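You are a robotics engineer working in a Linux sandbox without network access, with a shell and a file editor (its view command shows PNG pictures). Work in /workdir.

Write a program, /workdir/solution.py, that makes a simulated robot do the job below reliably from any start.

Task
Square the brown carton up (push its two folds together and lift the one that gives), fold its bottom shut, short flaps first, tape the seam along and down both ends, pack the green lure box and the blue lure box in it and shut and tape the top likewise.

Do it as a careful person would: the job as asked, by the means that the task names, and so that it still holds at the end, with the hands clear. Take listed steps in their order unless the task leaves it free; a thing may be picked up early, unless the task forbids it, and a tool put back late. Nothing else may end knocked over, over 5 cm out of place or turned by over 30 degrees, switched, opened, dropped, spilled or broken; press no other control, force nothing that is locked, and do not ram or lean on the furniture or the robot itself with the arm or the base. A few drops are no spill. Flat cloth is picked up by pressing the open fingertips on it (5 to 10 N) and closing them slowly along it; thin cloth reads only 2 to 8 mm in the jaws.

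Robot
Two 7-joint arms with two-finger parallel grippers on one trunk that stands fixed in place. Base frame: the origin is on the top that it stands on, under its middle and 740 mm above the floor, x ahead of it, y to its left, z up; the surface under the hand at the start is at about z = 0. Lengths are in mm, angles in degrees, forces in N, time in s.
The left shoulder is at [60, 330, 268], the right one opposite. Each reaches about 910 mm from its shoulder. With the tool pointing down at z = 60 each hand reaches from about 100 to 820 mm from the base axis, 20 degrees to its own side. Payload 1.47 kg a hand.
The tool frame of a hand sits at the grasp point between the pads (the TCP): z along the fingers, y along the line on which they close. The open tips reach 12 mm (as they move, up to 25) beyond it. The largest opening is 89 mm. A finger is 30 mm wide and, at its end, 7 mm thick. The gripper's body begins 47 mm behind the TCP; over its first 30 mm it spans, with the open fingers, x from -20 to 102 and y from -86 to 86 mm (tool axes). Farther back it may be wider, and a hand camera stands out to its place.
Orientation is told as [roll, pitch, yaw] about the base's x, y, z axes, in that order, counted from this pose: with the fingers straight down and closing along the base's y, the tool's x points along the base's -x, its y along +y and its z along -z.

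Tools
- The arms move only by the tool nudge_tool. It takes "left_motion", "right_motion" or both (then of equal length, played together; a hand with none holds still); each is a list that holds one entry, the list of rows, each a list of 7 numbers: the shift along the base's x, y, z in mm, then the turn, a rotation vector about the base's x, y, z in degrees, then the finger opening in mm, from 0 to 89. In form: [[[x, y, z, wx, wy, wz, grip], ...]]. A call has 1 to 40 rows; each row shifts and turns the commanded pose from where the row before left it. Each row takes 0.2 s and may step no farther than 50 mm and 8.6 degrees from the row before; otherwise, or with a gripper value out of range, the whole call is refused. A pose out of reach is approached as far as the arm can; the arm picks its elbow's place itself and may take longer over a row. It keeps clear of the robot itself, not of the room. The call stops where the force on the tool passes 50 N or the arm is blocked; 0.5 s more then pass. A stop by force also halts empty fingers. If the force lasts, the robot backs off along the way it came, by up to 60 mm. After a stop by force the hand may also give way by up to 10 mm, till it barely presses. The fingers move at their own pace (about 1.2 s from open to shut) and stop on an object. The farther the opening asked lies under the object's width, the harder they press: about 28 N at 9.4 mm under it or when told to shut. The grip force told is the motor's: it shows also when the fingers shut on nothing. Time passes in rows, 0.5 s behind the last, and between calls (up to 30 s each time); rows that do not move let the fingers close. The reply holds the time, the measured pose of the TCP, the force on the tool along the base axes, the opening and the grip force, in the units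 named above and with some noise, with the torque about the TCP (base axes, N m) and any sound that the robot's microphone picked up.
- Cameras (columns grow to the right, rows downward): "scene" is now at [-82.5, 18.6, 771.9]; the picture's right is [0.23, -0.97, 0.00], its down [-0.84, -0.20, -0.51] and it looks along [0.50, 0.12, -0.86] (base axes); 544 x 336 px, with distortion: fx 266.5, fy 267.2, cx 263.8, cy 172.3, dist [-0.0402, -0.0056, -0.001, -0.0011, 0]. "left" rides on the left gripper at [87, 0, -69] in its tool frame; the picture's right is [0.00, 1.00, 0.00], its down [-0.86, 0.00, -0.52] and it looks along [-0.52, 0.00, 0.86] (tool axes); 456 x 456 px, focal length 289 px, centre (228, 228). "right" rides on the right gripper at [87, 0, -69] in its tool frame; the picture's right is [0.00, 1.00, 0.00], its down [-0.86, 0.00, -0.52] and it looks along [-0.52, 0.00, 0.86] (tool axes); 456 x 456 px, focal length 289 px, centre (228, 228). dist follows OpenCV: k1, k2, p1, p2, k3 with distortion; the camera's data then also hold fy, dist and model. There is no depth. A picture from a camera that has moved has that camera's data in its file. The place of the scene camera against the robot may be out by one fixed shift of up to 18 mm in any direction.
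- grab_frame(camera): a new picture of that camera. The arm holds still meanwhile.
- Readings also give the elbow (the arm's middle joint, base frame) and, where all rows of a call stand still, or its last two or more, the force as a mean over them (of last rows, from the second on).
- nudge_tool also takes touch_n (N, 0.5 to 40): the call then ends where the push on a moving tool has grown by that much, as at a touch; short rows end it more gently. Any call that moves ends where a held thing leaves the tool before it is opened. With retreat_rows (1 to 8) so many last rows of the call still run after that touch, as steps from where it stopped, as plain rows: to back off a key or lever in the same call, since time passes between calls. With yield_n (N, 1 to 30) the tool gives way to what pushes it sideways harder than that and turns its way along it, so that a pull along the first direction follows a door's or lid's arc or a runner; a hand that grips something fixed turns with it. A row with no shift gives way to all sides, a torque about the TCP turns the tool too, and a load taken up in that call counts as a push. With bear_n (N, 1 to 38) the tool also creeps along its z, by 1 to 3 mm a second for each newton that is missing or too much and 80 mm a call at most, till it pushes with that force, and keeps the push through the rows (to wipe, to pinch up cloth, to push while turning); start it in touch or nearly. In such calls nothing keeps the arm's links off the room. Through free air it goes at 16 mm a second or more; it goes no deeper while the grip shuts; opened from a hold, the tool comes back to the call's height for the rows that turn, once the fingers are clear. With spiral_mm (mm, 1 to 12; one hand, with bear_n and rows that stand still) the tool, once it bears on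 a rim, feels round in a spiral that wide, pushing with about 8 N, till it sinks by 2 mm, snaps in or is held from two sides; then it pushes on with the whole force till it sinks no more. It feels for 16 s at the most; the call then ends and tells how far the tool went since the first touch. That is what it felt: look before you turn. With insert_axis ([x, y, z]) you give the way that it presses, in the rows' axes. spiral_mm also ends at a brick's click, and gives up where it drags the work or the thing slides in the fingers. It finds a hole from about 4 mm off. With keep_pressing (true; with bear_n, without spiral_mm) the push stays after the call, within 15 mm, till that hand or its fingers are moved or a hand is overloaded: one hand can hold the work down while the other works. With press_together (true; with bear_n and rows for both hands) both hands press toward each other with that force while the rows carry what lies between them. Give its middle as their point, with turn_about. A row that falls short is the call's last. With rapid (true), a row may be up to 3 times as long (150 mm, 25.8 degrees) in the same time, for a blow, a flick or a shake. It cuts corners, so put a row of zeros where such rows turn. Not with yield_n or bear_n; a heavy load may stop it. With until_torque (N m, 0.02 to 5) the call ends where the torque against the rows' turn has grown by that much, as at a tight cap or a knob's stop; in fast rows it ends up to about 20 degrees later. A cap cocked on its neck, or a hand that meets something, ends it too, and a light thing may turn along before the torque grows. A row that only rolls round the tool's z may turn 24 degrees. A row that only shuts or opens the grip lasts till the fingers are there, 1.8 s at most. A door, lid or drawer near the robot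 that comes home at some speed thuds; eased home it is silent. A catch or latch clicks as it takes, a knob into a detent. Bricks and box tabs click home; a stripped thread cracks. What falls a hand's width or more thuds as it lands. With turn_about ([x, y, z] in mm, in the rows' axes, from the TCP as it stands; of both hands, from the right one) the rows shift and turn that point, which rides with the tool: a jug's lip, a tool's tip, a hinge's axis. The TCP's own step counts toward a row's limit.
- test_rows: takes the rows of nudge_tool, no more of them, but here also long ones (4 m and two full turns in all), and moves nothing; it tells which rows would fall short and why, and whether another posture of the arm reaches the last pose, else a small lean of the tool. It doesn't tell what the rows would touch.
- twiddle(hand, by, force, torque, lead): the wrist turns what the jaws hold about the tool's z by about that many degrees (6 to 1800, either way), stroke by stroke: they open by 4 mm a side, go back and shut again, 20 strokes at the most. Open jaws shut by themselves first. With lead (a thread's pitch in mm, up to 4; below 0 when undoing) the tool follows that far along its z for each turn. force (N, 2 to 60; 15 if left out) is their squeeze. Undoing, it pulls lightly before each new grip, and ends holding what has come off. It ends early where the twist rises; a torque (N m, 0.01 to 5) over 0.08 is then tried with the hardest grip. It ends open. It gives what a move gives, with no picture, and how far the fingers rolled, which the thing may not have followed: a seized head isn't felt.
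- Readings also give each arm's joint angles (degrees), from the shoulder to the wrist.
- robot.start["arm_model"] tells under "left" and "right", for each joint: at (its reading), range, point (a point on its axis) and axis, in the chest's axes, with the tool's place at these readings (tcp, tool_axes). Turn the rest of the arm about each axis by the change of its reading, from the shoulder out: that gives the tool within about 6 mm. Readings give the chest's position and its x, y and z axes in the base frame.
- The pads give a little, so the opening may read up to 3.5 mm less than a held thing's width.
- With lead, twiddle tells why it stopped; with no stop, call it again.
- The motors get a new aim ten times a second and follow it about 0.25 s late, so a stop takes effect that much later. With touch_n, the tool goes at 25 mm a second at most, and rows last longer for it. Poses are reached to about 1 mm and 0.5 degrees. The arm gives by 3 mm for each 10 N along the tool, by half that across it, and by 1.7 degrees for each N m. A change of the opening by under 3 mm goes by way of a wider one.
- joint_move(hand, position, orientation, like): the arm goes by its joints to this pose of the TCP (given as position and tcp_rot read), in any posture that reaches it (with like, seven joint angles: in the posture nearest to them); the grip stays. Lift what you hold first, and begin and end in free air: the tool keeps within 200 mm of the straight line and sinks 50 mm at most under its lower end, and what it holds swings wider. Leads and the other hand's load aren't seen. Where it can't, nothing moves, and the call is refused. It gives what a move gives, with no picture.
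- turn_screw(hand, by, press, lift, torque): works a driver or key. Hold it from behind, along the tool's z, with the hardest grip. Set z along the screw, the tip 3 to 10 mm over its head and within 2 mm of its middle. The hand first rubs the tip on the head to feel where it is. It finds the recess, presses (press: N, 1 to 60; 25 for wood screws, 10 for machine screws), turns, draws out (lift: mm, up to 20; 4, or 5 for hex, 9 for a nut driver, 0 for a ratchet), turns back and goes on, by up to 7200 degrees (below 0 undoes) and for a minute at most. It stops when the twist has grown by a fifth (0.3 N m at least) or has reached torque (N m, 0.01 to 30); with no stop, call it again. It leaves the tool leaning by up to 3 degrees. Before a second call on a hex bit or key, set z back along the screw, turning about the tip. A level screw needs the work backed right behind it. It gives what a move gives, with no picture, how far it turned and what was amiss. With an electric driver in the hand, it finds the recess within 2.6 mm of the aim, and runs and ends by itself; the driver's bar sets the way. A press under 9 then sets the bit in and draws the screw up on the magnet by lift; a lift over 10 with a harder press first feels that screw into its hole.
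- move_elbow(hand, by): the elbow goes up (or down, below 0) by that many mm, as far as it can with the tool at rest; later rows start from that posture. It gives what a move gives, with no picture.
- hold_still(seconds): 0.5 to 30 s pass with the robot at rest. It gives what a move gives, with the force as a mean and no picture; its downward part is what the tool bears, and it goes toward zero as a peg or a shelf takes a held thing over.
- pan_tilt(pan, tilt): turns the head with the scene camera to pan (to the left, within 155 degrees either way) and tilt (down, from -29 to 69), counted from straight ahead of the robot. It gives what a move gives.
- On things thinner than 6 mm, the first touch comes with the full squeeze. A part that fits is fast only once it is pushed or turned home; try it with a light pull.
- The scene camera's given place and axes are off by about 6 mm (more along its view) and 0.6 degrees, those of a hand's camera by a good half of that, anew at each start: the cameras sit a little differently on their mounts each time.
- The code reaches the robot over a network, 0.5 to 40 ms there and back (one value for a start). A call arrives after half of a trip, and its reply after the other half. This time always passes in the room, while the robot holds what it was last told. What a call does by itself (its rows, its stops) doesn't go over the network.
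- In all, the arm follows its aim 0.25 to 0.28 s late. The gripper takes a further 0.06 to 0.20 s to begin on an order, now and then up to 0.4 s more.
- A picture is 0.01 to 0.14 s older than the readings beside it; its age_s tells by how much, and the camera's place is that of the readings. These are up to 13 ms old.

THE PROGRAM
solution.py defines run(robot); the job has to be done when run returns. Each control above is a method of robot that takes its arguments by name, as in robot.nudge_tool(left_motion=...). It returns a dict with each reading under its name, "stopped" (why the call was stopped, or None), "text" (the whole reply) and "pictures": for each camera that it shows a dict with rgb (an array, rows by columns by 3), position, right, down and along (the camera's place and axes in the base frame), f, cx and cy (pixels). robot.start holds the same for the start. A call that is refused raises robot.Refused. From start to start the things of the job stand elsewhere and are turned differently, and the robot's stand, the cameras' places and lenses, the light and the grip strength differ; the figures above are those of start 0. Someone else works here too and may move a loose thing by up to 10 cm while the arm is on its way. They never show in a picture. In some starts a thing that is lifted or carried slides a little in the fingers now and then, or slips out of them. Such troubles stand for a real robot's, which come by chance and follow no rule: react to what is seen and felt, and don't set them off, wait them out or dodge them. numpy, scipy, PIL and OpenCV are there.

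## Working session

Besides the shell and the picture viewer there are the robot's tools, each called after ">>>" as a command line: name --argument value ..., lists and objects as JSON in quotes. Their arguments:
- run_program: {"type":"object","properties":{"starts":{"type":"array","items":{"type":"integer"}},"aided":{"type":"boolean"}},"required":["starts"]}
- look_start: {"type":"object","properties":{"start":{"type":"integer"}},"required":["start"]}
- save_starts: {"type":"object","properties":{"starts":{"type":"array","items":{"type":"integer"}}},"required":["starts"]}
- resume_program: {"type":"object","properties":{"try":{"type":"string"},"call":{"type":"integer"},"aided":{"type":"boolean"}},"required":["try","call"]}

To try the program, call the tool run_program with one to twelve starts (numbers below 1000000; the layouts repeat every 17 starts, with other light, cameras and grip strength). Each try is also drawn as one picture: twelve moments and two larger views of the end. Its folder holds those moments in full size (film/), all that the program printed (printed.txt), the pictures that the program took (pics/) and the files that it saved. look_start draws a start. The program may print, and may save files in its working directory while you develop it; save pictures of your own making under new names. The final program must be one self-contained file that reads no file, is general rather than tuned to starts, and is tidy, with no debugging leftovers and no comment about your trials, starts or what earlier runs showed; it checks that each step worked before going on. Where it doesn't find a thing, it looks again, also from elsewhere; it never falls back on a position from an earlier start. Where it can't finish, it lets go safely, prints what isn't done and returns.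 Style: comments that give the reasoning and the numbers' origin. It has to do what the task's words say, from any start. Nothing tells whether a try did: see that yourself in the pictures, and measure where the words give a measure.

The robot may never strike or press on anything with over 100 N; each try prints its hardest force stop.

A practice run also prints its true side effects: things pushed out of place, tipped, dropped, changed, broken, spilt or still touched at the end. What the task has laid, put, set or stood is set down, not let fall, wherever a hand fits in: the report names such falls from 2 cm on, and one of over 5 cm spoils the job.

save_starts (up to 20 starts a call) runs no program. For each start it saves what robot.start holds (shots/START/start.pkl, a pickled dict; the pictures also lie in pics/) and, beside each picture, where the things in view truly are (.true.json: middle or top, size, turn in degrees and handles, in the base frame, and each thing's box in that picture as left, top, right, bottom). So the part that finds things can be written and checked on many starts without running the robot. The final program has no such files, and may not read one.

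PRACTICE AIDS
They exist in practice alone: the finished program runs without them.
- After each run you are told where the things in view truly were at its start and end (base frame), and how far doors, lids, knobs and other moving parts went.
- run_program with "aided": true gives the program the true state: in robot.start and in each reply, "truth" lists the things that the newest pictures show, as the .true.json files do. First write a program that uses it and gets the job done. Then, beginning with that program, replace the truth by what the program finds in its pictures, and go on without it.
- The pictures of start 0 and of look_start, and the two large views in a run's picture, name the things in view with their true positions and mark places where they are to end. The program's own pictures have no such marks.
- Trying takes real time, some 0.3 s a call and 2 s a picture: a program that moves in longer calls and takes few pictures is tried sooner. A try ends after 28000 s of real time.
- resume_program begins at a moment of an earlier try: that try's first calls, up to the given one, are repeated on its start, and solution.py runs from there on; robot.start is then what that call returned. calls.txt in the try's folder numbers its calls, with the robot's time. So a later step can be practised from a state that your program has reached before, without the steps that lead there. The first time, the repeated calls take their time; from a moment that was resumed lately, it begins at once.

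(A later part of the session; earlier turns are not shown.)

```bash
cd /workdir/src; cat c_eyes.py
```

```text
# ---------------------------------------------------------------------------------------------
# Seeing: each thing is found by fitting its outline to the pixels of its colour
# ---------------------------------------------------------------------------------------------

FREE_BENCH = (-45, -680), (495, 395)      # within these corners only the job's things and two socks lie
USUAL_BENCH = vec(.12, -.17)              # its tint under these lamps
LOOKOUTS = [(LEFT, vec(230, 200, 430)), (LEFT, vec(300, -35, 500)), (RIGHT, vec(250, -250, 430)), (RIGHT, vec(230, -480, 430))]
NOT_CARTON = ('gun', *LURES)              # the roll and the labels look a little like card
SKEWS = (-45, -25, 0, 25, 45)
BALL = np.array([unit(v) for v in itertools.product((-1, 0, 1), repeat=3) if any(v)]) * 1.05


def ramp(values, low, high):
    return np.clip((values - low) / (high - low), 0, 1).astype(np.float32)


def ring(middle, radius):
    return middle + radius * np.array([heading(angle) for angle in range(0, 360, 15)])


def sleeve(skew=0., short=0., far=0., near=0., lower=0.):
    """The corners of the carton's walls and flaps about its middle, with the walls upright.

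    The upper flaps are folded in by the angles short, far and near, and the lower ones by lower."""
    across = rot(Z, -skew) @ X
    panels = []
    for side in (1, -1):
        for middle, run, crease, angle in ((across * side * SHORT / 2, Y * LONG / 2, LONG_CREASE, far if side > 0 else near),
                                           (Y * side * LONG / 2, across * SHORT / 2, SHORT_CREASE, short)):
            out = unit(np.cross(run, Z))
            out *= np.sign(out @ middle)
            bend = [middle + out * CARD / 2 + Z * crease * up for up in (-1, 1)]
            edge = [at + FLAP * (Z * up * cos(fold) - out * sin(fold)) for at, up, fold in zip(bend, (-1, 1), (lower, angle))]
            for one, other in ((edge[0], bend[0]), bend, (bend[1], edge[1])):
                thick = unit(np.cross(run, other - one)) * CARD / 2
                panels.append([end + a * run + b * thick for end in (one, other) for a in (-1, 1) for b in (-1, 1)])
    return np.array(panels)


def standing_shape(x, y, yaw, skew, waist, flaps):
    return sleeve(skew, *flaps, 90 * (waist < HALF_OPEN)) @ rot(Z, yaw - 90).T + vec(x, y, waist)


def lying_shape(x, y, yaw, opened):
    """On a long wall, with the left fold at x, y."""
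    fold = rot(Z, opened - 90) @ X * -SHORT / 2 + Y * LONG / 2
    across = heading(yaw)
    return (sleeve(90 - opened) - fold) @ np.array([Z, across, np.cross(Z, across)]) + vec(x, y, CARD)


def red_parts(origin, axes):
    """The gun's hub and handle."""
    parts = ring(ROLL_AT + Z * ROLL_TOP, HUB_RADIUS), block_corners((HANDLE_AT, np.eye(3), HANDLE_SIZE / 2))
    return [origin + part @ axes.T for part in parts]


class View:
    """One picture without lens distortion. Its tints are the log ratios of red and blue to green."""

    def __init__(self, picture):
        rgb = picture['rgb'].astype(np.float32)
        self.position = vec(*picture['position'])
        self.axes = np.array([picture[axis] for axis in ('right', 'down', 'along')], float)
        self.focal = vec(picture['f'], picture.get('fy', picture['f']))
        self.centre = vec(picture['cx'], picture['cy'])
        if 'dist' in picture:
            lens = np.vstack([np.column_stack([np.diag(self.focal), self.centre - .5]), Z])
            rgb = cv2.undistort(rgb, lens, vec(*picture['dist']))
        if rgb.shape[0] > 400:      # a hand's camera is close enough to spare half its pixels
            rgb = cv2.resize(rgb, None, fx=.5, fy=.5, interpolation=cv2.INTER_AREA)
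            self.focal, self.centre = self.focal / 2, self.centre / 2
        logs = np.log(rgb + 4)      # the 4 keeps the grain of dark pixels from looking coloured
        self.light, self.tint = logs.mean(axis=2), logs[..., [0, 2]] - logs[..., [1]]
        self.size = np.array(rgb.shape[1::-1])
        self.seen = np.ones_like(self.light)

    def project(self, points):
        local = (points - self.position) @ self.axes.T
        return np.clip(local[..., :2] / np.maximum(local[..., 2:], 10) * self.focal + self.centre, -2000, 2000)

    def on_plane(self, height):
        """Where each pixel's ray meets a level plane."""
        pixels = np.stack(np.meshgrid(*map(np.arange, self.size)), axis=-1) + .5
        rays = (pixels - self.centre) / self.focal @ self.axes[:2] + self.axes[2]
        return self.position + rays * (height - self.position[2]) / np.minimum(rays[..., 2:], -1e-3)

    def over_bench(self, height=0.):
        places = self.on_plane(height)[..., :2]
        return ((places > FREE_BENCH[0]) & (places < FREE_BENCH[1])).all(axis=-1)

    def sample(self, layer, points):
        """A layer's values at a grid of points."""
        return cv2.remap(layer, (self.project(points) - .5).astype(np.float32), None, cv2.INTER_LINEAR)

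    def paint(self, solids, low=(0, 0), high=None, fine=4):
        """How much of each pixel some convex solids cover."""
        size = (self.size if high is None else high) - np.array(low)
        canvas = np.zeros(size[::-1] * fine, np.uint8)
        for solid in solids:
            corners = np.round(((self.project(solid) - low) * fine - .5) * 16).astype(np.int32)
            cv2.fillConvexPoly(canvas, cv2.convexHull(corners), 255, cv2.LINE_8, 4)
        return cv2.resize(canvas, size.tolist(), interpolation=cv2.INTER_AREA).astype(np.float32) / 255

    def hide(self, solids):
        self.seen *= 1 - self.paint([s for s in solids if ((s - self.position) @ self.axes[2]).max() > 30], fine=1)

    def bench_tint(self):
        """The commonest of the paler colours that lie on the bench."""
        samples = self.tint[self.over_bench() & (self.seen > 0) & (self.light > 3.7)]
        samples = samples[(np.abs(samples - USUAL_BENCH) < .25).all(axis=1)]
        if len(samples) < 500:
            return None
        return np.median(samples[np.abs(samples - np.median(samples, axis=0)).sum(axis=1) < .15], axis=0)

    def sort_colours(self, bench):
        """Against the bench, card reads (0.3, -0.4), the gun (1.1, -0.2), tape (0.5, -1), green
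        (-0.4, -0.45) and blue (-0.4, 0.45). Each ramp is centred about half way there."""
        red, blue = np.moveaxis(self.tint - bench, 2, 0)
        # Card in the shade has the tape's tint, but only tape is brighter in red than the bench is.
        glow = self.light + self.tint @ vec(2, -1) / 3 - np.median(self.light[np.hypot(red, blue) < .1].tolist() or 0)
        self.colour = {'card': ramp(np.minimum(2.6 * red, -2 * blue), .2, .6), 'red': ramp(red + blue, .15, .55),
                       'tape': ramp(np.minimum(-blue, 2.5 * red), .5, .75) * ramp(glow, -.1, .15),
                       'green': ramp(np.minimum(-red, .1 - blue), .04, .24), 'blue': ramp(np.minimum(blue, .05 - red), .08, .28)}

    def agreement(self, solids, marked, known):
        """Overlap over union of some solids and the marked pixels near them, as far as these are known.
        It counts for less if most of their corners are out of sight."""
        painted = self.paint(solids, fine=2)
        near = cv2.dilate(painted, np.ones((15, 15))) * known
        overlap = (np.minimum(painted, marked) * near).sum() / ((np.maximum(painted, marked) * near).sum() + 20)
        return overlap * min(self.sample(self.seen, np.vstack(solids)[None]).mean() / .5, 1)

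    def fit(self, shape, start, spread, marked, known, blurs=(6, 3, 1.2)):
        """The values for which shape(*values) covers the marked pixels best, by Gauss-Newton from coarse
        to fine. spread tells how far each value may be expected to lie from its start."""
        start, spread = vec(*start), vec(*spread)
        values = start.copy()
        for blur in blurs:
            outline = self.project(np.vstack(shape(*values)))
            low = np.clip(outline.min(axis=0) - 4 * blur - 4, 0, self.size - 2).astype(int)
            high = np.clip(outline.max(axis=0) + 4 * blur + 4, low + 2, self.size).astype(int)
            window = np.s_[low[1]:high[1], low[0]:high[0]]

            def miss(values):
                painted = self.paint(shape(*values), low, high, 4 if blur < 2 else 2)
                return cv2.GaussianBlur((painted - marked[window]) * known[window], (0, 0), blur).ravel().astype(float)

            # Each value is tried by as much as shifts the outline by half the blur.
            moved = [np.abs(self.project(np.vstack(shape(*(values + .1 * d)))) - outline).max() for d in np.eye(len(values))]
            steps = np.minimum(.05 * blur / (vec(*moved) + 1e-9), spread)
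            trust = .5 / blur / spread ** 2        # an edge's place is good to about 0.15 pixels
            for turn in range(8):
                if turn % 4 == 0:
                    slopes = np.column_stack([miss(values + d) - miss(values - d) for d in np.diag(steps)]) / (2 * steps)
                change = np.linalg.solve(slopes.T @ slopes + np.diag(trust), slopes.T @ miss(values) + trust * (values - start))
                change /= max(np.abs(change / steps).max() / 4, 1)
                values -= change
                if np.abs(change / steps).max() < .1:
                    break
        return values

    def search(self, shape, guesses, spread, marked, known, blob, tries=2):
        """Shift each guess (x, y, ...) onto a blob, and fit the likeliest. Tells the agreement and the values."""
        places = self.on_plane(np.vstack(shape(*guesses[0]))[:, 2].mean())[..., :2].reshape(-1, 2)

        def centred(guess):
            guess = vec(*guess)
            guess[:2] += np.average(places, 0, blob.ravel()) - np.vstack(shape(*guess)).mean(axis=0)[:2]
            painted = self.paint(shape(*guess), fine=1) * self.seen + 1e-9
            guess[:2] += np.clip(np.average(places, 0, blob.ravel()) - np.average(places, 0, painted.ravel()), -60, 60)
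            return guess

        guesses = sorted(map(centred, guesses), key=lambda guess: -self.agreement(shape(*guess), marked, known))
        fits = [self.fit(shape, guess, spread, marked, known) for guess in guesses[:tries]]
        return max(((self.agreement(shape(*values), marked, known), values) for values in fits), key=lambda pair: pair[0])

    def largest(self, marked, height, joined=1):
        """The largest patch of marked pixels over the free bench, and its area in square mm at that height."""
        patches = (marked * self.seen > .5) & self.over_bench(height)
        count, labels = cv2.connectedComponents(cv2.dilate(patches.astype(np.uint8), np.ones((joined, joined))))
        depth = (self.on_plane(height) - self.position) @ self.axes[2]
        areas = np.bincount(labels[patches], depth[patches] ** 3, count) / self.focal.prod() / (self.position[2] - height)
        return (patches & (labels == areas.argmax())).astype(np.float32), areas.max()

    # ----- the things -----

    def card(self):
        """Beyond the free bench, the floor and the leaflet's drawings look like card and tell nothing."""
        # Mixed pixels lean to the brighter bench, which moves an outline in by half a pixel.
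        marked = (self.colour['card'] + cv2.dilate(self.colour['card'], cv2.getStructuringElement(cv2.MORPH_CROSS, (3, 3)))) / 2
        return marked, self.seen * np.where(self.over_bench(), 1, 1 - marked).astype(np.float32)

    def find_lying(self, guesses):
        """guesses are pairs of a yaw and an angle of opening."""
        marked, known = self.card()
        blob, area = self.largest(marked * known, 10)
        if area < 20000:
            return 0, None, None, None
        flat = max(opened for _, opened in guesses) < 10
        score, (x, y, yaw, opened) = self.search(lying_shape, [(0, 0, *guess) for guess in guesses],
                                                 (200, 200, 50, .1 if flat else 30), marked, known, blob, 3)
        fold, across = vec(x, y, 0), heading(yaw)
        if flat and self.slit(fold, across) < self.slit(fold - across * FLAT, -across):
            fold, across = fold - across * FLAT, -across
        return score, fold, across, opened

    def slit(self, fold, across):
        """How dark a line shows between the flaps, a short wall's length from a fold."""
        lengthwise = np.outer(np.r_[-110:-49:5, 50:111:5], np.cross(across, Z))
        points = fold + Z * 13 - np.outer(SHORT + np.arange(-21, 22, 1.5), across)[:, None] + lengthwise
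        weights = self.sample(self.seen, points).min(axis=0)
        profile = self.sample(self.light, points) @ weights / (weights.sum() + 3)
        return ((profile[:-8] + profile[8:]) / 2 - profile[4:-4]).max()

    def find_standing(self, waist, stages, skews=(0,)):
        """The carton with its upper flaps at the likeliest of some stages. A later stage must agree clearly
        better, for card that it leaves unexplained costs nothing where the leaflet lies behind it."""
        marked, known = self.card()
        blob, area = self.largest(marked * known, 0)
        guesses = [(0, 0, yaw, skew) for yaw in range(15, 181, 15) for skew in skews]
        best = 0, None
        for flaps in stages if area > 15000 else ():
            score, (x, y, yaw, skew) = self.search(lambda *values: standing_shape(*values, waist, flaps), guesses,
                                                   (200, 200, 50, 20 if len(skews) > 1 else 1.5), marked, known, blob)
            if score > best[0] + .04:
                best = score, Carton(vec(x, y, 0), heading(yaw % 180), waist, skew, flaps)
        return best

    def lure_near(self, place, yaws, reach):
        """Glare washes a lure box's colour out, so it is found by the straight edges of its top.

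        reach is how far off the place it may lie, along and across itself. Tells the share of
        its rim that shows an edge, its middle and its direction."""
        length, width = (LURE_BOX[:2] / 4).astype(int) * 2      # in cells of 2 mm
        u, v = np.meshgrid(*[2. * np.arange(-half, half + 1) for half in (vec(length, width) + reach) // 2])
        best = []
        for yaw in yaws:
            axes = gun_axes(heading(yaw))
            grid = place + Z * LURE_BOX[2] / 2 + u[..., None] * axes[:, 0] + v[..., None] * axes[:, 1]
            light, seen = self.sample(self.light, grid), self.sample(self.seen, grid)
            shares = []
            for way, window in ((0, (length - 4, 1)), (1, (1, width - 4))):
                # The label's edge lies 2 cells within the box's, and may stand in for it.
                slope = np.abs(np.gradient(cv2.blur(light, (9, 1) if way == 0 else (1, 9)), axis=way))
                edge = cv2.GaussianBlur(ramp(slope, .015, .09) * seen + .3 * (1 - seen), (0, 0), 1)
                edge, apart = cv2.blur(edge, window) + 1e-3, (width, length)[way] // 2
                shares.append(np.sqrt(np.roll(edge, apart, way) * np.roll(edge, -apart, way)))
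            share = (.65 * shares[0] + .35 * shares[1])[width // 2:-width // 2, length // 2:-length // 2]
            row, column = np.unravel_index(share.argmax(), share.shape)
            best.append((share.max(), level(grid[row + width // 2, column + length // 2], place[2]), axes[:, 0]))
        return max(best, key=lambda found: found[0])

    def find_lure(self, name):
        blob, area = self.largest(self.colour[name], LURE_BOX[2], 3)
        if area < 500:
            return 0, None, None
        seed = np.average(self.on_plane(LURE_BOX[2]).reshape(-1, 3), 0, blob.ravel())
        _, middle, along = self.lure_near(level(seed, LURE_BOX[2] / 2), range(0, 180, 5), (66, 20))
        return self.lure_near(middle, yaw_of(along) + np.arange(-4, 5), (8, 8))

    def find_gun(self):
        """The hub is a round red patch; the handle may point any way from there."""
        def shape(x, y, yaw):
            axes = gun_axes(heading(yaw))
            return red_parts(vec(x, y, 0) - axes @ ROLL_AT, axes)

        marked, places = self.colour['red'], self.on_plane(ROLL_TOP)
        depth = cv2.distanceTransform(((marked > .5) & self.over_bench(ROLL_TOP)).astype(np.uint8), cv2.DIST_L2, 5)
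        radius = depth * ((places - self.position) @ self.axes[2]) / self.focal[0]
        hubs = (depth == cv2.dilate(depth, np.ones((9, 9)))) & (radius > HUB_RADIUS / 2) & (places[..., 1] < -100)
        count, _, _, pixels = cv2.connectedComponentsWithStats(cv2.dilate(hubs.astype(np.uint8), np.ones((5, 5))))
        best = 0, None, None
        for column, row in pixels[1:].round().astype(int):
            x, y, _ = places[row, column]
            yaw = max(range(0, 360, 4), key=lambda yaw: self.agreement(shape(x, y, yaw)[1:], marked, self.seen))
            x, y, yaw = self.fit(shape, (x, y, yaw), (50, 50, 30), marked, self.seen, (3, 1.2))
            found = self.agreement(shape(x, y, yaw), marked, self.seen), vec(x, y, 0) - gun_axes(heading(yaw)) @ ROLL_AT, heading(yaw)
            best = max(best, found, key=lambda found: found[0])
        return best


def finger_solids(opening):
    """The fingers and their links in the tool's axes, a little too large."""
    return [block_corners(block_between((-x, opening / 2 + inner, low), (x, opening / 2 + outer, tip_length(opening) + high))) * vec(1, side, 1)
            for side in (1, -1) for x, inner, outer, low, high in ((17, -1, 12, -40, 2), (20, 0, 24, -70, -18), (21, 0, 42, -70, -45))]


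class Eyes:
    """Takes pictures, finds the things in them, and keeps the rig's map of the things up to date."""

    def __init__(self, rig):
        self.rig = rig
        self.bench = {}                                   # its tint in each camera
        self.correction = np.zeros(3), np.eye(3)          # of the head camera's place and axes
        self.held_offset = np.zeros(3)                    # the right camera's error at the held gun

    def picture(self, camera='scene', ignoring=(), arms=True):
        """A view in which the robot and some of the things count as unseen."""
        rig = self.rig
        view = View(rig.call('grab_frame', camera=camera)['pictures'][camera])
        if camera == 'scene':
            view.position, view.axes = view.position + self.correction[0], view.axes @ self.correction[1].T
        for hand in HANDS:
            tcp, axes = rig.measured(hand)
            view.hide([tcp + solid @ axes.T for solid in finger_solids(rig.width(hand))])
            if arms:
                middles, radii = rig.arm[hand].balls(rig.posture(hand)[None], rig.load[hand])
                count = len(ARM_BALLS) if hand == camera else len(radii)
                view.hide([middle + BALL * radius for middle, radius in zip(middles[0, :count], radii)])
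                view.hide([np.vstack([ring(level(rig.arm[hand].base, z), radius) for z, radius in ((0, 66), (250, 52))])])
        if arms:
            view.hide([block_corners(block_between((-100, -30, 0), (x, 30, z))) for x, z in ((15, 130), (-40, 500))])     # the mast
        view.hide([block_corners((*rig.things[name][:2], rig.things[name][2] + 3)) for name in ignoring if name in rig.things])
        if self.bench.get(camera) is None:
            self.bench[camera] = view.bench_tint()
        view.sort_colours(USUAL_BENCH if self.bench[camera] is None else self.bench[camera])
        return view

    def from_above(self, hand, place, side=X, ignoring=()):
        self.rig.travel(hand, [looking_down(place, side)])
        return self.picture(hand, ignoring)

    def seek(self, name, find, least, camera='scene', ignoring=()):
        """What find tells of a thing, once it scores high enough: first in the camera that usually
        sees it, then from above with each empty hand, beginning where it was last."""
        rig = self.rig
        score, *found = find(self.picture(camera, ignoring))
        last = rig.things[name][0] if name in rig.things else WORK_PLACE
        for hand, place in sorted(LOOKOUTS, key=lambda lookout: np.linalg.norm(level(lookout[1] - last))):
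            if score < least and not rig.holds(hand):
                score, *found = find(self.from_above(hand, place, X, ignoring))
                rig.rest(hand)
        if score < least:
            raise Trouble(f'the {name} is not to be seen as it should be')
        return found

    def lying(self, opened=False):
        """The lying carton's left fold, the way to that from its other fold, and how far it has opened."""
        if opened:      # then it looks alike from both ends, but it cannot have turned far
            guesses = [(yaw, angle) for yaw in range(45, 136, 15) for angle in (10, 40, 70)]
        else:
            guesses = [(yaw, 2) for yaw in range(0, 180, 15)]
        fold, across, angle = self.seek('carton', lambda view: view.find_lying(guesses), .8, ignoring=NOT_CARTON)
        middle, axes, half = flat_block(fold, across)
        rise = Z * SHORT / 2 * sin(max(angle - 2, 0))
        self.rig.things['carton'] = middle + rise, axes, half + rise
        return fold, across, angle

    def standing(self, waist, *stages, skews=(0,)):
        carton, = self.seek('carton', lambda view: view.find_standing(waist, stages, skews), .8, ignoring=NOT_CARTON)
        self.rig.things['carton'] = carton.block()
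        return carton

    def stands(self):
        """Whether the open carton looks more like standing than like lying."""
        view = self.picture(ignoring=NOT_CARTON)
        return (view.find_standing(HALF_OPEN, [OPEN], SKEWS)[0]
                > view.find_lying([(yaw, angle) for yaw in range(15, 181, 15) for angle in (40, 70)])[0])

    def taped(self, carton):
        """For each cm along the seam, from right to left, whether tape lies on both its sides."""
        view = self.picture()
        points = np.array([[carton.at(ahead, along, carton.top) for along in range(-100, 101, 10)] for ahead in (-8, 8)])
        return view.sample(view.colour['tape'], points).min(axis=0) > .5

    def lure(self, name):
        middle, along = self.seek(name, lambda view: view.find_lure(name), .55)
        self.rig.things[name] = lure_block(middle, along)
        return middle, along

    def lure_below(self, hand, block):
        """A lure box's middle and direction, if a hand's camera sees it near where it is expected."""
        middle, axes, _ = block
        score, middle, along = self.picture(hand).lure_near(middle, yaw_of(axes[:, 0]) + np.arange(-14, 15, 2), (36, 24))
        return (middle, along) if score > .55 else None

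    def holds_lure(self, carton, name):
        """Whether a lure box shows inside the open carton, to the head camera or from above."""
        inside = block_corners((carton.at(0, 0, carton.top / 2), carton.block()[1], vec(SHORT, LONG, carton.top) / 2 - 8))

        def shows(view):
            area = (view.paint([inside]) * view.colour[name] * view.seen).sum()
            return area * np.linalg.norm(view.position - carton.middle) ** 2 / view.focal.prod() > 500

        if shows(self.picture()):
            return True
        view = self.from_above(LEFT, carton.at(0, 0, 400))
        self.rig.rest(LEFT)
        return shows(view)

    def gun(self, search=True):
        if search:
            origin, forward = self.seek('gun', View.find_gun, .65, RIGHT)
        else:
            score, origin, forward = self.picture(RIGHT).find_gun()
            if score < .65:
                raise Trouble('the tape gun is not where it was')
        self.rig.things['gun'] = origin + Z * ROLL_TOP / 2, gun_axes(forward), vec(154, 63, ROLL_TOP / 2 + 2)
        return origin, forward

    def held_gun(self, on_bench=False):
        """How the gun lies in the right hand, from its hub: the fingers' slant and their place on it. While
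        it is still on the bench this is known, and the picture tells the camera's own error instead."""
        view, (tcp, tool) = self.picture(RIGHT, arms=False), self.rig.measured(RIGHT)
        marked = view.colour['red']

        def hub(slant, slid, offset):
            origin, axes = gun_in_hand(slant, GUN_GRASP + X * slid)
            return red_parts(tcp + tool @ (origin + offset), tool @ axes)[:1]

        if on_bench:
            self.held_offset = view.fit(lambda *offset: hub(GUN_SLANT, 0, offset), (0, 0, 0), (8, 8, 8), marked, view.seen)
        slant, slid = view.fit(lambda *values: hub(*values, self.held_offset), (GUN_SLANT, 0), (6, 6), marked, view.seen)
        if view.agreement(hub(slant, slid, self.held_offset), marked, view.seen) < .75:
            raise Trouble('the tape gun does not sit in the fingers as it should')
        return slant, GUN_GRASP + X * slid

    def calibrate(self, views):
        """Correct the head camera so that it sees the flat carton where some other views do."""
        guesses = [(yaw, 2) for yaw in (75, 90, 105)]
        found = [view.find_lying(guesses) for view in views]
        if min(score for score, *_ in found) < .8:
            raise Trouble('the left camera does not see the flat carton')
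        middle = np.mean([fold - across * FLAT / 2 for _, fold, across, _ in found], axis=0)
        across = unit(sum(across * np.sign(across[1]) for _, _, across, _ in found))
        self.correction = np.zeros(3), np.eye(3)
        view = self.picture(ignoring=NOT_CARTON)
        score, seen_fold, seen_across, _ = view.find_lying(guesses)
        if score < .8 or np.linalg.norm(seen_fold - seen_across * FLAT / 2 - middle) > 50:
            raise Trouble('the cameras disagree about the flat carton')
        solids = lying_shape(*(middle + across * FLAT / 2)[:2], yaw_of(across), 2) - middle

        def correction(values):
            return values[:2] @ view.axes[:2], Rotation.from_rotvec(values[2:5], degrees=True).as_matrix()

        def shape(*values):
            shift, turn = correction(values)
            return view.position + (middle + solids * (1 + values[5]) - view.position - shift) @ turn

        # The spreads are the stated errors of the camera's place and axes. The outline's size is left
        # free, for it tells more about the picture's blur than about the camera's distance.
        self.correction = correction(view.fit(shape, np.zeros(6), (10, 10, .6, .6, .6, .03), *view.card()))
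```

```bash
cd /workdir/src; sed -n 1,400p d_job.py
```

```text
# ---------------------------------------------------------------------------------------------
# The job
# ---------------------------------------------------------------------------------------------

GUN_STATION = vec(270, -510, 0), heading(13)     # where the gun is easy to pick up

# The bench that the carton and the hands round it need; the second block is under the left camera
# while that hand leans back from the rising wall.
WORK_AREA = [block_between((70, -330, 0), (470, 20, 60)), block_between((190, 20, 0), (470, 135, 60)),
             block_between((285, 135, 0), (355, 270, 60))]

ATTEMPTS = 5
TOP_FORCE, END_FORCE = 7.5, 6.6      # tape takes from 4 N on; on an end wall, over 6 lever the jaws open
GUN_LIFT = vec(20, 10, 170)      # steeply, for the roller points at a basket
TAIL = 36.             # how far the roller runs down each end; with the tape's free end that makes the leaflet's 50
ROLLER_OUT = END + ROLLER_RADIUS
# The gun's way back over the carton, as stations: along the seam, above the top, rise of the handle.
TO_LEFT_END = [(-100, 60, 45), (END, 45, 60), (ROLLER_OUT + 20, 10, 82), (ROLLER_OUT + 10, -TAIL, 92)]
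# Balls round the fingertips and knuckles of jaws that are 80 open.
OPEN_JAWS = np.array([[x, side * y, z, radius] for side in (1, -1)
                      for x, y, z, radius in ((-9, 44, 5, 6), (9, 44, 5, 6), (0, 50, -25, 16), (0, 62, -60, 22))])


class Job:
    def __init__(self, robot):
        self.rig = Rig(robot)
        self.eyes = Eyes(self.rig)
        self.gun_home = None        # where the gun was found
        self.gun_in_hand = None     # its origin and axes in the right tool's frame
        self.put_back = None        # how to be rid of what a hand is carrying
        self.loose = list(LURES)    # the lure boxes that are not packed yet
        self.over_carton = set()    # and those that have been lifted to be packed

    def let_go(self):
        """Put down what is being carried, and bring the hands up and away from whatever they touch."""
        rig = self.rig
        put_back, self.put_back = self.put_back, None
        if put_back:
            try:
                put_back()
            except Trouble:
                self.put_back = put_back if any(map(rig.holds, HANDS)) else None
                if self.put_back:
                    raise
        for hand in HANDS:
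            rig.load[hand] = NO_LOAD
            if rig.holds(hand):
                rig.set_grip(**{hand: min(rig.width(hand) + 7, 89)})
        for hand in sorted(HANDS, key=lambda hand: -rig.pose[hand][0][2]):
            rise = 280 - rig.pose[hand][0][2]
            if rise > 0:
                with contextlib.suppress(Trouble):      # as high as it goes will do
                    rig.go(hand, backed_off(rig.pose[hand], 15), shifted(backed_off(rig.pose[hand], 15), Z * rise), step=25)
        rig.rest(*sorted(HANDS, key=lambda hand: SIDE[hand] * rig.pose[hand][0][1], reverse=True))

    def recover(self):
        for _ in range(3):
            try:
                return self.let_go()
            except (Trouble, self.rig.robot.Refused) as trouble:
                print(f'Could not get the hands clear: {trouble}.')

    def tare(self, hand):
        """What a hand reads in free air, with whatever it holds."""
        self.rig.go(hand, self.rig.pose[hand], settle=6)
        return self.rig.force(hand)

    def survey(self):
        rig = self.rig
        rig.call('pan_tilt', pan=0, tilt=62)
        rig.rest(*HANDS)
        self.gun_home = self.eyes.gun()
        for name in LURES:
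            self.eyes.lure(name)
        self.eyes.lying()

    def slide(self, hand, poses):
        """Draw something flat over the bench under the two open fingertips."""
        rig = self.rig
        rig.travel(hand, [shifted(poses[0], Z * 110)] + poses)
        rig.go(hand, shifted(poses[0], Z * 10), grip=89)
        if not rig.go(hand, shifted(poses[0], -Z * 14), step=3, touch_n=3):
            raise Trouble('the fingers met nothing to slide')
        rig.go(hand, *[(level(tcp, rig.pose[hand][0][2]), axes) for tcp, axes in poses[1:]], step=15, bear_n=8)
        rig.pose[hand] = rig.measured(hand)
        rig.shift(hand, Z * 120)
        rig.rest(hand)

    # ----- the lure boxes -----

    @staticmethod
    def on_lure(middle, camera, lean):
        """The pose that holds a lure box across its width, with the pads 18 mm down its sides.

        A hand that must lean away from something also holds the box farther toward that end."""
        return middle - camera * 2.2 * lean + Z * (20 + .1 * lean), upright(camera, -lean)

    def lure_way(self, place, camera, end, lean, height):
        grasp = self.on_lure(place, camera, lean)
        away = level(grasp[0] - self.rig.arm[LEFT].base)        # it rises slantwise, off the left shoulder
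        away *= max(215 / np.linalg.norm(away) - 1, 0) / 190
        return [shifted(grasp, (Z + away) * 120), grasp, shifted(grasp, (Z + away) * height), shifted(end, Z * height), end]

    def plan_lure(self, name, goals, height, leans):
        """How best to take a lure box to one of some goals (middle, camera direction).

        Tells the merit, the hand, the camera's direction on taking it, the lean and the last pose."""
        rig = self.rig
        middle, along = self.eyes.lure(name)
        others = [block for other, block in rig.things.items() if other != name]
        best = None
        for lean, hand, camera in itertools.product(leans, HANDS, (along, -along)):
            for goal in goals:
                way = self.lure_way(middle, camera, self.on_lure(*goal, lean), lean, height)
                jaws = way[1][0] + OPEN_JAWS[:, :3] @ way[1][1].T
                margin = min(rig.margin(hand, way[:2], [rig.things['carton']]), 30,
                             *(3 * (block_distance(jaws, block) - OPEN_JAWS[:, 3]).min() for block in others))
                if best is not None and margin - .3 * lean < best[0]:
                    break
                merit = min(rig.margin(hand, way), margin) - .3 * lean - .03 * np.linalg.norm(turn_between(way[0][1], way[-1][1]))
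                if best is None or merit > best[0]:
                    best = merit, hand, camera, lean, way[-1]
            if best[0] > 22:
                break
        return best

    def carry_lure(self, name, plan, height, opening):
        rig = self.rig
        _, hand, camera, lean, end = plan
        rig.set_grip(**{hand: 80})
        rig.travel(hand, self.lure_way(rig.things[name][0], camera, end, lean, height))
        seen = self.eyes.lure_below(hand, rig.things[name])
        way = seen and self.lure_way(seen[0], seen[1] * np.sign(seen[1] @ camera), end, lean, height)
        if not way or not rig.reaches(hand, way):
            raise Trouble(f'the {name} lure box is not where it was')
        rig.go(hand, shifted(way[1], Z * 45))
        if rig.go(hand, way[1], step=5, touch_n=6):
            raise Trouble(f'the fingers landed on something beside the {name} lure box')
        rig.set_grip(**{hand: 0})
        if abs(rig.width(hand) - LURE_BOX[1]) > 5:
            raise Trouble(f'the {name} lure box is not in the fingers')

        def put(above, pose, opening):
            rig.go(hand, above, step=30)
            rig.go(hand, shifted(pose, Z * 25), step=20)
            if not rig.go(hand, shifted(pose, -Z * 10), step=2.5, touch_n=3):
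                raise Trouble('the lure box found no ground')
            if rig.pose[hand][0][2] > pose[0][2] + 15:
                raise Trouble('the lure box has landed on something')
            self.put_back, rig.load[hand] = None, NO_LOAD
            rig.set_grip(**{hand: opening})
            rig.shift(hand, Z * max(height, 110), step=25)

        def put_back():
            if rig.holds(hand):
                rig.go(hand, (level(rig.pose[hand][0], way[2][0][2]), rig.pose[hand][1]), step=30)
                put(way[2], way[1], 75)

        del rig.things[name]
        rig.load[hand] = np.array([[x, 0, 20, 30] for x in (-60, 0, 60)])
        self.put_back = put_back
        rig.go(hand, way[2], step=30)
        put(way[3], end, opening)
        return hand

    def parking_place(self, name, sweep):
        """The nearest place on the left where a lure box is in nobody's way."""
        here = self.rig.things[name]
        others = [block for other, block in self.rig.things.items() if other != name]
        others.append(block_between((-100, 270, 0), (120, 395, 200)))      # the left arm's foot
        places = [lure_block(vec(x, y, 0), heading(yaw))
                  for x in range(70, 311, 15) for y in range(60, 361, 15) for yaw in (0, 30, 60, 90, 120, 150)]
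        # Within 215 of the left arm's foot a box is hard to take up again.
        places.sort(key=lambda place: np.linalg.norm(place[0] - here[0]) + 60 * (1 - abs(place[1][:, 0] @ here[1][:, 0]))
                    + 6 * max(215 - np.linalg.norm(level(place[0] - self.rig.arm[LEFT].base)), 0))
        for place in places:
            if (rim(place)[:, 1].max() < 385 and all(gap_between(place, block) > 14 for block in (*WORK_AREA, *sweep))
                    and all(gap_between(place, block) > 28 for block in others + ROOM[5:])):
                return place[0], place[1][:, 0]
        raise Trouble(f'there is no room to set the {name} lure box aside')

    def drag_lure(self, name, goal, direction):
        """Where the open jaws have no room beside a lure box, the fingertips draw it away by its top."""
        rig = self.rig
        middle, axes, _ = rig.things[name]
        turn = wrap(yaw_of(direction) - yaw_of(axes[:, 0]), 180)
        options = [(hand, lean, [on_tips(level(middle + (goal - middle) * t, LURE_BOX[2]),
                                         upright(rot(Z, turn * t) @ axes[:, 1] * sign, lean), 89) for t in np.linspace(0, 1, 6)])
                   for hand in HANDS for sign in (1, -1) for lean in (5, 20, 35, -20, -35)]
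        hand, _, poses = max(options, key=lambda option: min(rig.margin(
            option[0], [shifted(option[2][0], Z * 110)] + option[2], [rig.things['carton']]), 20) - abs(option[1]) / 10)
        self.slide(hand, poses)

    def set_aside(self, name, sweep):
        goal, along = self.parking_place(name, sweep)
        plan = self.plan_lure(name, [(goal, along), (goal, -along)], 42, (0, 14, 26))
        if plan[0] > -5:
            self.rig.rest(self.carry_lure(name, plan, 42, 75))
        else:
            self.drag_lure(name, goal, along)

    def make_room(self, sweep=()):
        """Set aside the lure boxes that lie where the carton is worked on, or on the blocks that it will sweep."""
        rig = self.rig
        for _ in range(4):
            for name in self.loose:
                self.eyes.lure(name)
            in_the_way = [name for name in self.loose if min(gap_between(rig.things[name], block) for block in (*WORK_AREA, *sweep)) < 0]
            if not in_the_way:
                return
            self.set_aside(max(in_the_way, key=lambda name: rig.things[name][0][1]), sweep)
        raise Trouble('the lure boxes stay in the way')

    # ----- squaring the carton up -----

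    def drag_way(self, fold, across, count):
        """Places (left fold, direction) that the flat carton passes on its way to be squared.

        It turns about the fingers, and keeps back where a corner would swing into the leaflet."""
        turn = wrap(90 - yaw_of(across))
        start, end = fold - across * DRAG_AT, SQUARING_FOLD - Y * DRAG_AT
        way = []
        for t in np.linspace(0, 1, count + 1):
            direction = rot(Z, turn * t) @ across
            fold_now = start + (end - start) * t + direction * DRAG_AT
            beyond = rim(flat_block(fold_now, direction))[:, 0].max() - SQUARING_FOLD[0] - HALF_OPEN
            way.append((fold_now - X * max(beyond, 0) * (t > 0), direction))
        return way

    def place_flat(self):
        """Slide the flat carton to where both hands can work on its folds."""
        rig = self.rig
        twist = before = 0.
        for _ in range(5):
            self.make_room([flat_block(*place) for place in self.drag_way(*self.eyes.lying()[:2], 10)])
            fold, across, _ = self.eyes.lying()
            turn = wrap(90 - yaw_of(across))
            if np.linalg.norm(fold - SQUARING_FOLD) < 12 and abs(turn) < 3:
                return fold, across
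            # The fingertips slip round on the card. So they turn farther, by what the last slide showed.
            followed = np.clip((before - turn) / twist, .4, 1) if abs(twist) > 5 else 1
            twist, before = np.clip(turn / followed, -max(abs(turn), 60), max(abs(turn), 60)), turn
            options = [[on_tips(place - direction * DRAG_AT + Z * 13, upright(rot(Z, twist * step / 10) @ across * sign), 89)
                        for step, (place, direction) in enumerate(self.drag_way(fold, across, 10))] for sign in (-1, 1)]
            self.slide(LEFT, max(options, key=lambda poses: rig.margin(LEFT, [shifted(poses[0], Z * 110)] + poses)))
        raise Trouble('the flat carton does not slide into place')

    def aim_camera(self):
        """The head camera's place is only known to 20 mm. The left hand's camera looks at the flat carton
        from two opposite sides, so that its own small error cancels, and the head's is set by that."""
        fold, across = self.place_flat()
        views = [self.eyes.from_above(LEFT, level(fold - across * FLAT / 2, 380), side, NOT_CARTON) for side in (X, -X)]
        self.rig.rest(LEFT)
        self.eyes.calibrate(views)

    def square_up(self):
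        """The left fingers stop the left fold; the right ones push the other, which gives, and lift it."""
        rig = self.rig
        if self.eyes.lying(opened=True)[2] > 30:
            return
        fold, across = self.place_flat()

        def edge_at(point, axes):
            return point - axes @ vec(-15, 0, tip_length(0)), axes

        def lifted(angle):
            """The right fold swings about the crease 150 away; the fingers stay pressed into it by the bite."""
            bite = np.interp(angle, (2, 6, 14, 30, 80, 110), (19, 19, 9, 5, 5, 0))
            radius = np.interp(angle, (80, 120), (SHORT, SHORT - 15))
            return across * (bite - radius * cos(angle) - CARD * sin(angle)) + Z * radius * sin(angle)

        def swing(*angles):
            rig.go(RIGHT, *[shifted(touch, across * 19 + lifted(angle) - lifted(2)) for angle in np.hstack(angles)])

        stop = edge_at(fold + Z * 2, upright(across, 2))
        leant = [edge_at(fold + Z * (1 + 30 * sin(lean)), upright(across, lean)) for lean in range(6, 27, 4)]
        pusher = edge_at(fold - across * FLAT + Z, upright(-across, -3))
        rig.set_grip(left=0, right=0)
        before = {LEFT: shifted(stop, across * 12), RIGHT: shifted(pusher, -across * 12)}
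        rig.travel(LEFT, [shifted(before[LEFT], Z * 130), stop] + leant)
        rig.travel(RIGHT, [shifted(before[RIGHT], Z * 130), pusher] + [
            shifted(pusher, lifted(angle) - lifted(0)) for angle in (30, 60, 98)], mind_other=False)
        rig.move({hand: [shifted(before[hand], Z * 9)] for hand in HANDS}, step=25)
        rig.move({hand: [before[hand]] for hand in HANDS}, step=1.5)      # the tips may graze the bench
        rig.go(LEFT, stop, step=5)
        if not rig.shift(RIGHT, across * 30, step=3, touch_n=8):
            raise Trouble('the fingers did not meet the folds')
        touch = rig.pose[RIGHT]
        rig.shift(RIGHT, across * 19, step=3)
        swing(np.linspace(3, 8, 7), np.linspace(10.5, 55, 17))
        rig.go(LEFT, *leant)       # the left wall is coming up where the hand was
        swing(np.linspace(58, 98, 15))
        rig.wait(30)               # creases that are held past square spring back less
        swing(np.linspace(95, 30, 23))
        rig.move({RIGHT: [shifted(rig.pose[RIGHT], (Z - across) * 30), shifted(rig.pose[RIGHT], Z * 170 - across * 50)],
                  LEFT: [shifted(rig.pose[LEFT], (Z + across) * 30), (fold + across * 60 + Z * 200, upright(across))]})
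        rig.rest(RIGHT, LEFT)
        if self.eyes.lying(opened=True)[2] < 30:
            raise Trouble('the carton did not open')

    def stand_up(self):
        """Take the opened carton by a bottom flap and stand it bottom up."""
        rig = self.rig
        if self.eyes.stands():
            return
        self.make_room()
        fold, across, opened = self.eyes.lying(opened=True)
        ahead = np.cross(across, Z)
        crease = fold + (across + Z) * CARD / 2
        # The hand comes down at 59 degrees onto the flap's end, so that it is still above the carton
        # after a quarter turn. Its body cannot lean with the wall by more than 32 degrees.
        square = attitude(ahead * cos(59) - Z * sin(59), Z)
        square_at = crease - ahead * (HALF_OPEN - 2) + Z * 100
        pinch = swung((square_at, square), crease, rot(ahead, 90 - opened))[0], rot(ahead, min(90 - opened, 32)) @ square
        righted = [swung((square_at, square), crease, rot(ahead, lean)) for lean in np.linspace(min(90 - opened, 32), 0, 6)]
        middle, aim = crease - across * (LONG + CARD) / 2 + Z * (SHORT + CARD) / 2, vec(250, WORK_PLACE[1], 0)
        turned = []
        for t in np.linspace(0, 1, 13):
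            place = level(middle + (aim - middle) * t, np.interp(t, (0, .5, 1), (115, 200, 200)))
            turn = rot(Z, wrap(90 - yaw_of(across)) * t) @ rot(across, 90 * t)
            turned.append((place + turn @ (square_at - middle), turn @ square))
        # Hanging from one flap, the carton droops by 6 degrees.
        hanging = swung(turned[-1], turned[-1][0] - Z * 80, rot(X, -5.8))
        hanging = level(hanging[0], 2 * HALF_OPEN + 22), hanging[1]
        # It comes down behind the top flap's edge, more steeply so that its wrist keeps off the head's mast.
        before = pinch[0] - ahead * 33 + Z * 12, rot(pinch[1][:, 1], -12) @ pinch[1]
        above = shifted(before, across * 20 + Z * 75)
        rig.set_grip(left=65)
        rig.travel(LEFT, [above, before, pinch] + righted + turned + [hanging])
        rig.go(LEFT, before)
        rig.go(LEFT, pinch, step=15)
        rig.set_grip(left=0)
        if not 2 < rig.width(LEFT) < 12:
            raise Trouble('the flap is not in the fingers')

        def set_down():
            if rig.holds(LEFT) and not rig.shift(LEFT, -Z * 220, step=4, touch_n=2):
                raise Trouble('the carton found no ground')

        rig.load[LEFT], self.put_back = np.array([[0, 0, 0, 20]]), set_down
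        rig.go(LEFT, *righted, *turned, hanging)
        set_down()
        rig.load[LEFT], self.put_back = NO_LOAD, None
        rig.set_grip(left=50)
        rig.shift(LEFT, vec(20, 0, 100))
        rig.things['carton'] = Carton(aim, Y, HALF_OPEN).block()
        rig.rest(LEFT)
        if not self.eyes.stands():
            raise Trouble('the carton does not stand')

    def set_square(self):
        """The carton still stands as a rhomboid: shear it past square by its end flaps till it stays."""
        beyond = 40.        # creases that are held for 20 s spring back by about so much
        for _ in range(4):
            carton = self.eyes.standing(HALF_OPEN, OPEN, skews=SKEWS)
            if abs(carton.skew) < 3.5 and carton.in_place():
                return
            self.make_room()
            self.shear(carton, 0 if abs(carton.skew) < 3.5 else -np.sign(carton.skew) * beyond)
            beyond += 2
        raise Trouble('the carton does not stay square')

    def shear(self, carton, skew):
        """Pinch both end flaps, shear the carton so far, and leave it square at the work place."""
        rig = self.rig

        def pinch(hand, middle, across, skew):
            along = rot(Z, 90 + skew) @ across
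            return level(middle + along * SIDE[hand] * (LONG + CARD) / 2, 2 * HALF_OPEN - 13), upright(across)

        def way(hand, one, other):
            (a, b), (c, d), (e, f) = zip(one, other)
            return [pinch(hand, a + (b - a) * t, unit(c + (d - c) * t), e + (f - e) * t) for t in np.linspace(0, 1, 19)]

        found, beyond, square = (carton.middle, carton.across, carton.skew), (vec(230, WORK_PLACE[1], 0), X, skew), (WORK_PLACE, X, 0)
        rig.set_grip(left=70, right=70)
        for hand in HANDS:
            rig.travel(hand, [shifted(pinch(hand, *found), Z * 80)] + [pinch(hand, *state) for state in (found, beyond, square)], mind_other=False)
        rig.move({hand: [shifted(pinch(hand, *found), Z * 35)] for hand in HANDS})
        if rig.move({hand: [pinch(hand, *found)] for hand in HANDS}, step=5, touch_n=5):
            raise Trouble('the fingers landed on a flap')
        rig.set_grip(left=0, right=0)
        if not all(2 < rig.width(hand) < 7 for hand in HANDS):
            raise Trouble('the flaps are not in the fingers')
        if skew:
            rig.move({hand: way(hand, found, beyond) for hand in HANDS})
            rig.wait(20)
        rig.move({hand: way(hand, beyond if skew else found, square) for hand in HANDS})
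        rig.set_grip(left=50, right=50)
        rig.move({hand: [shifted(rig.pose[hand], Z * 80)] for hand in HANDS})
        rig.things['carton'] = Carton(WORK_PLACE, Y, HALF_OPEN).block()
        rig.rest(RIGHT, LEFT)

    # ----- the flaps -----

    def fold_pair(self, carton, outward, lean, opening, radius, angle, back):
        """Fold two facing flaps at once, so that the pushes cancel and the light carton stays put."""
        rig = self.rig
```

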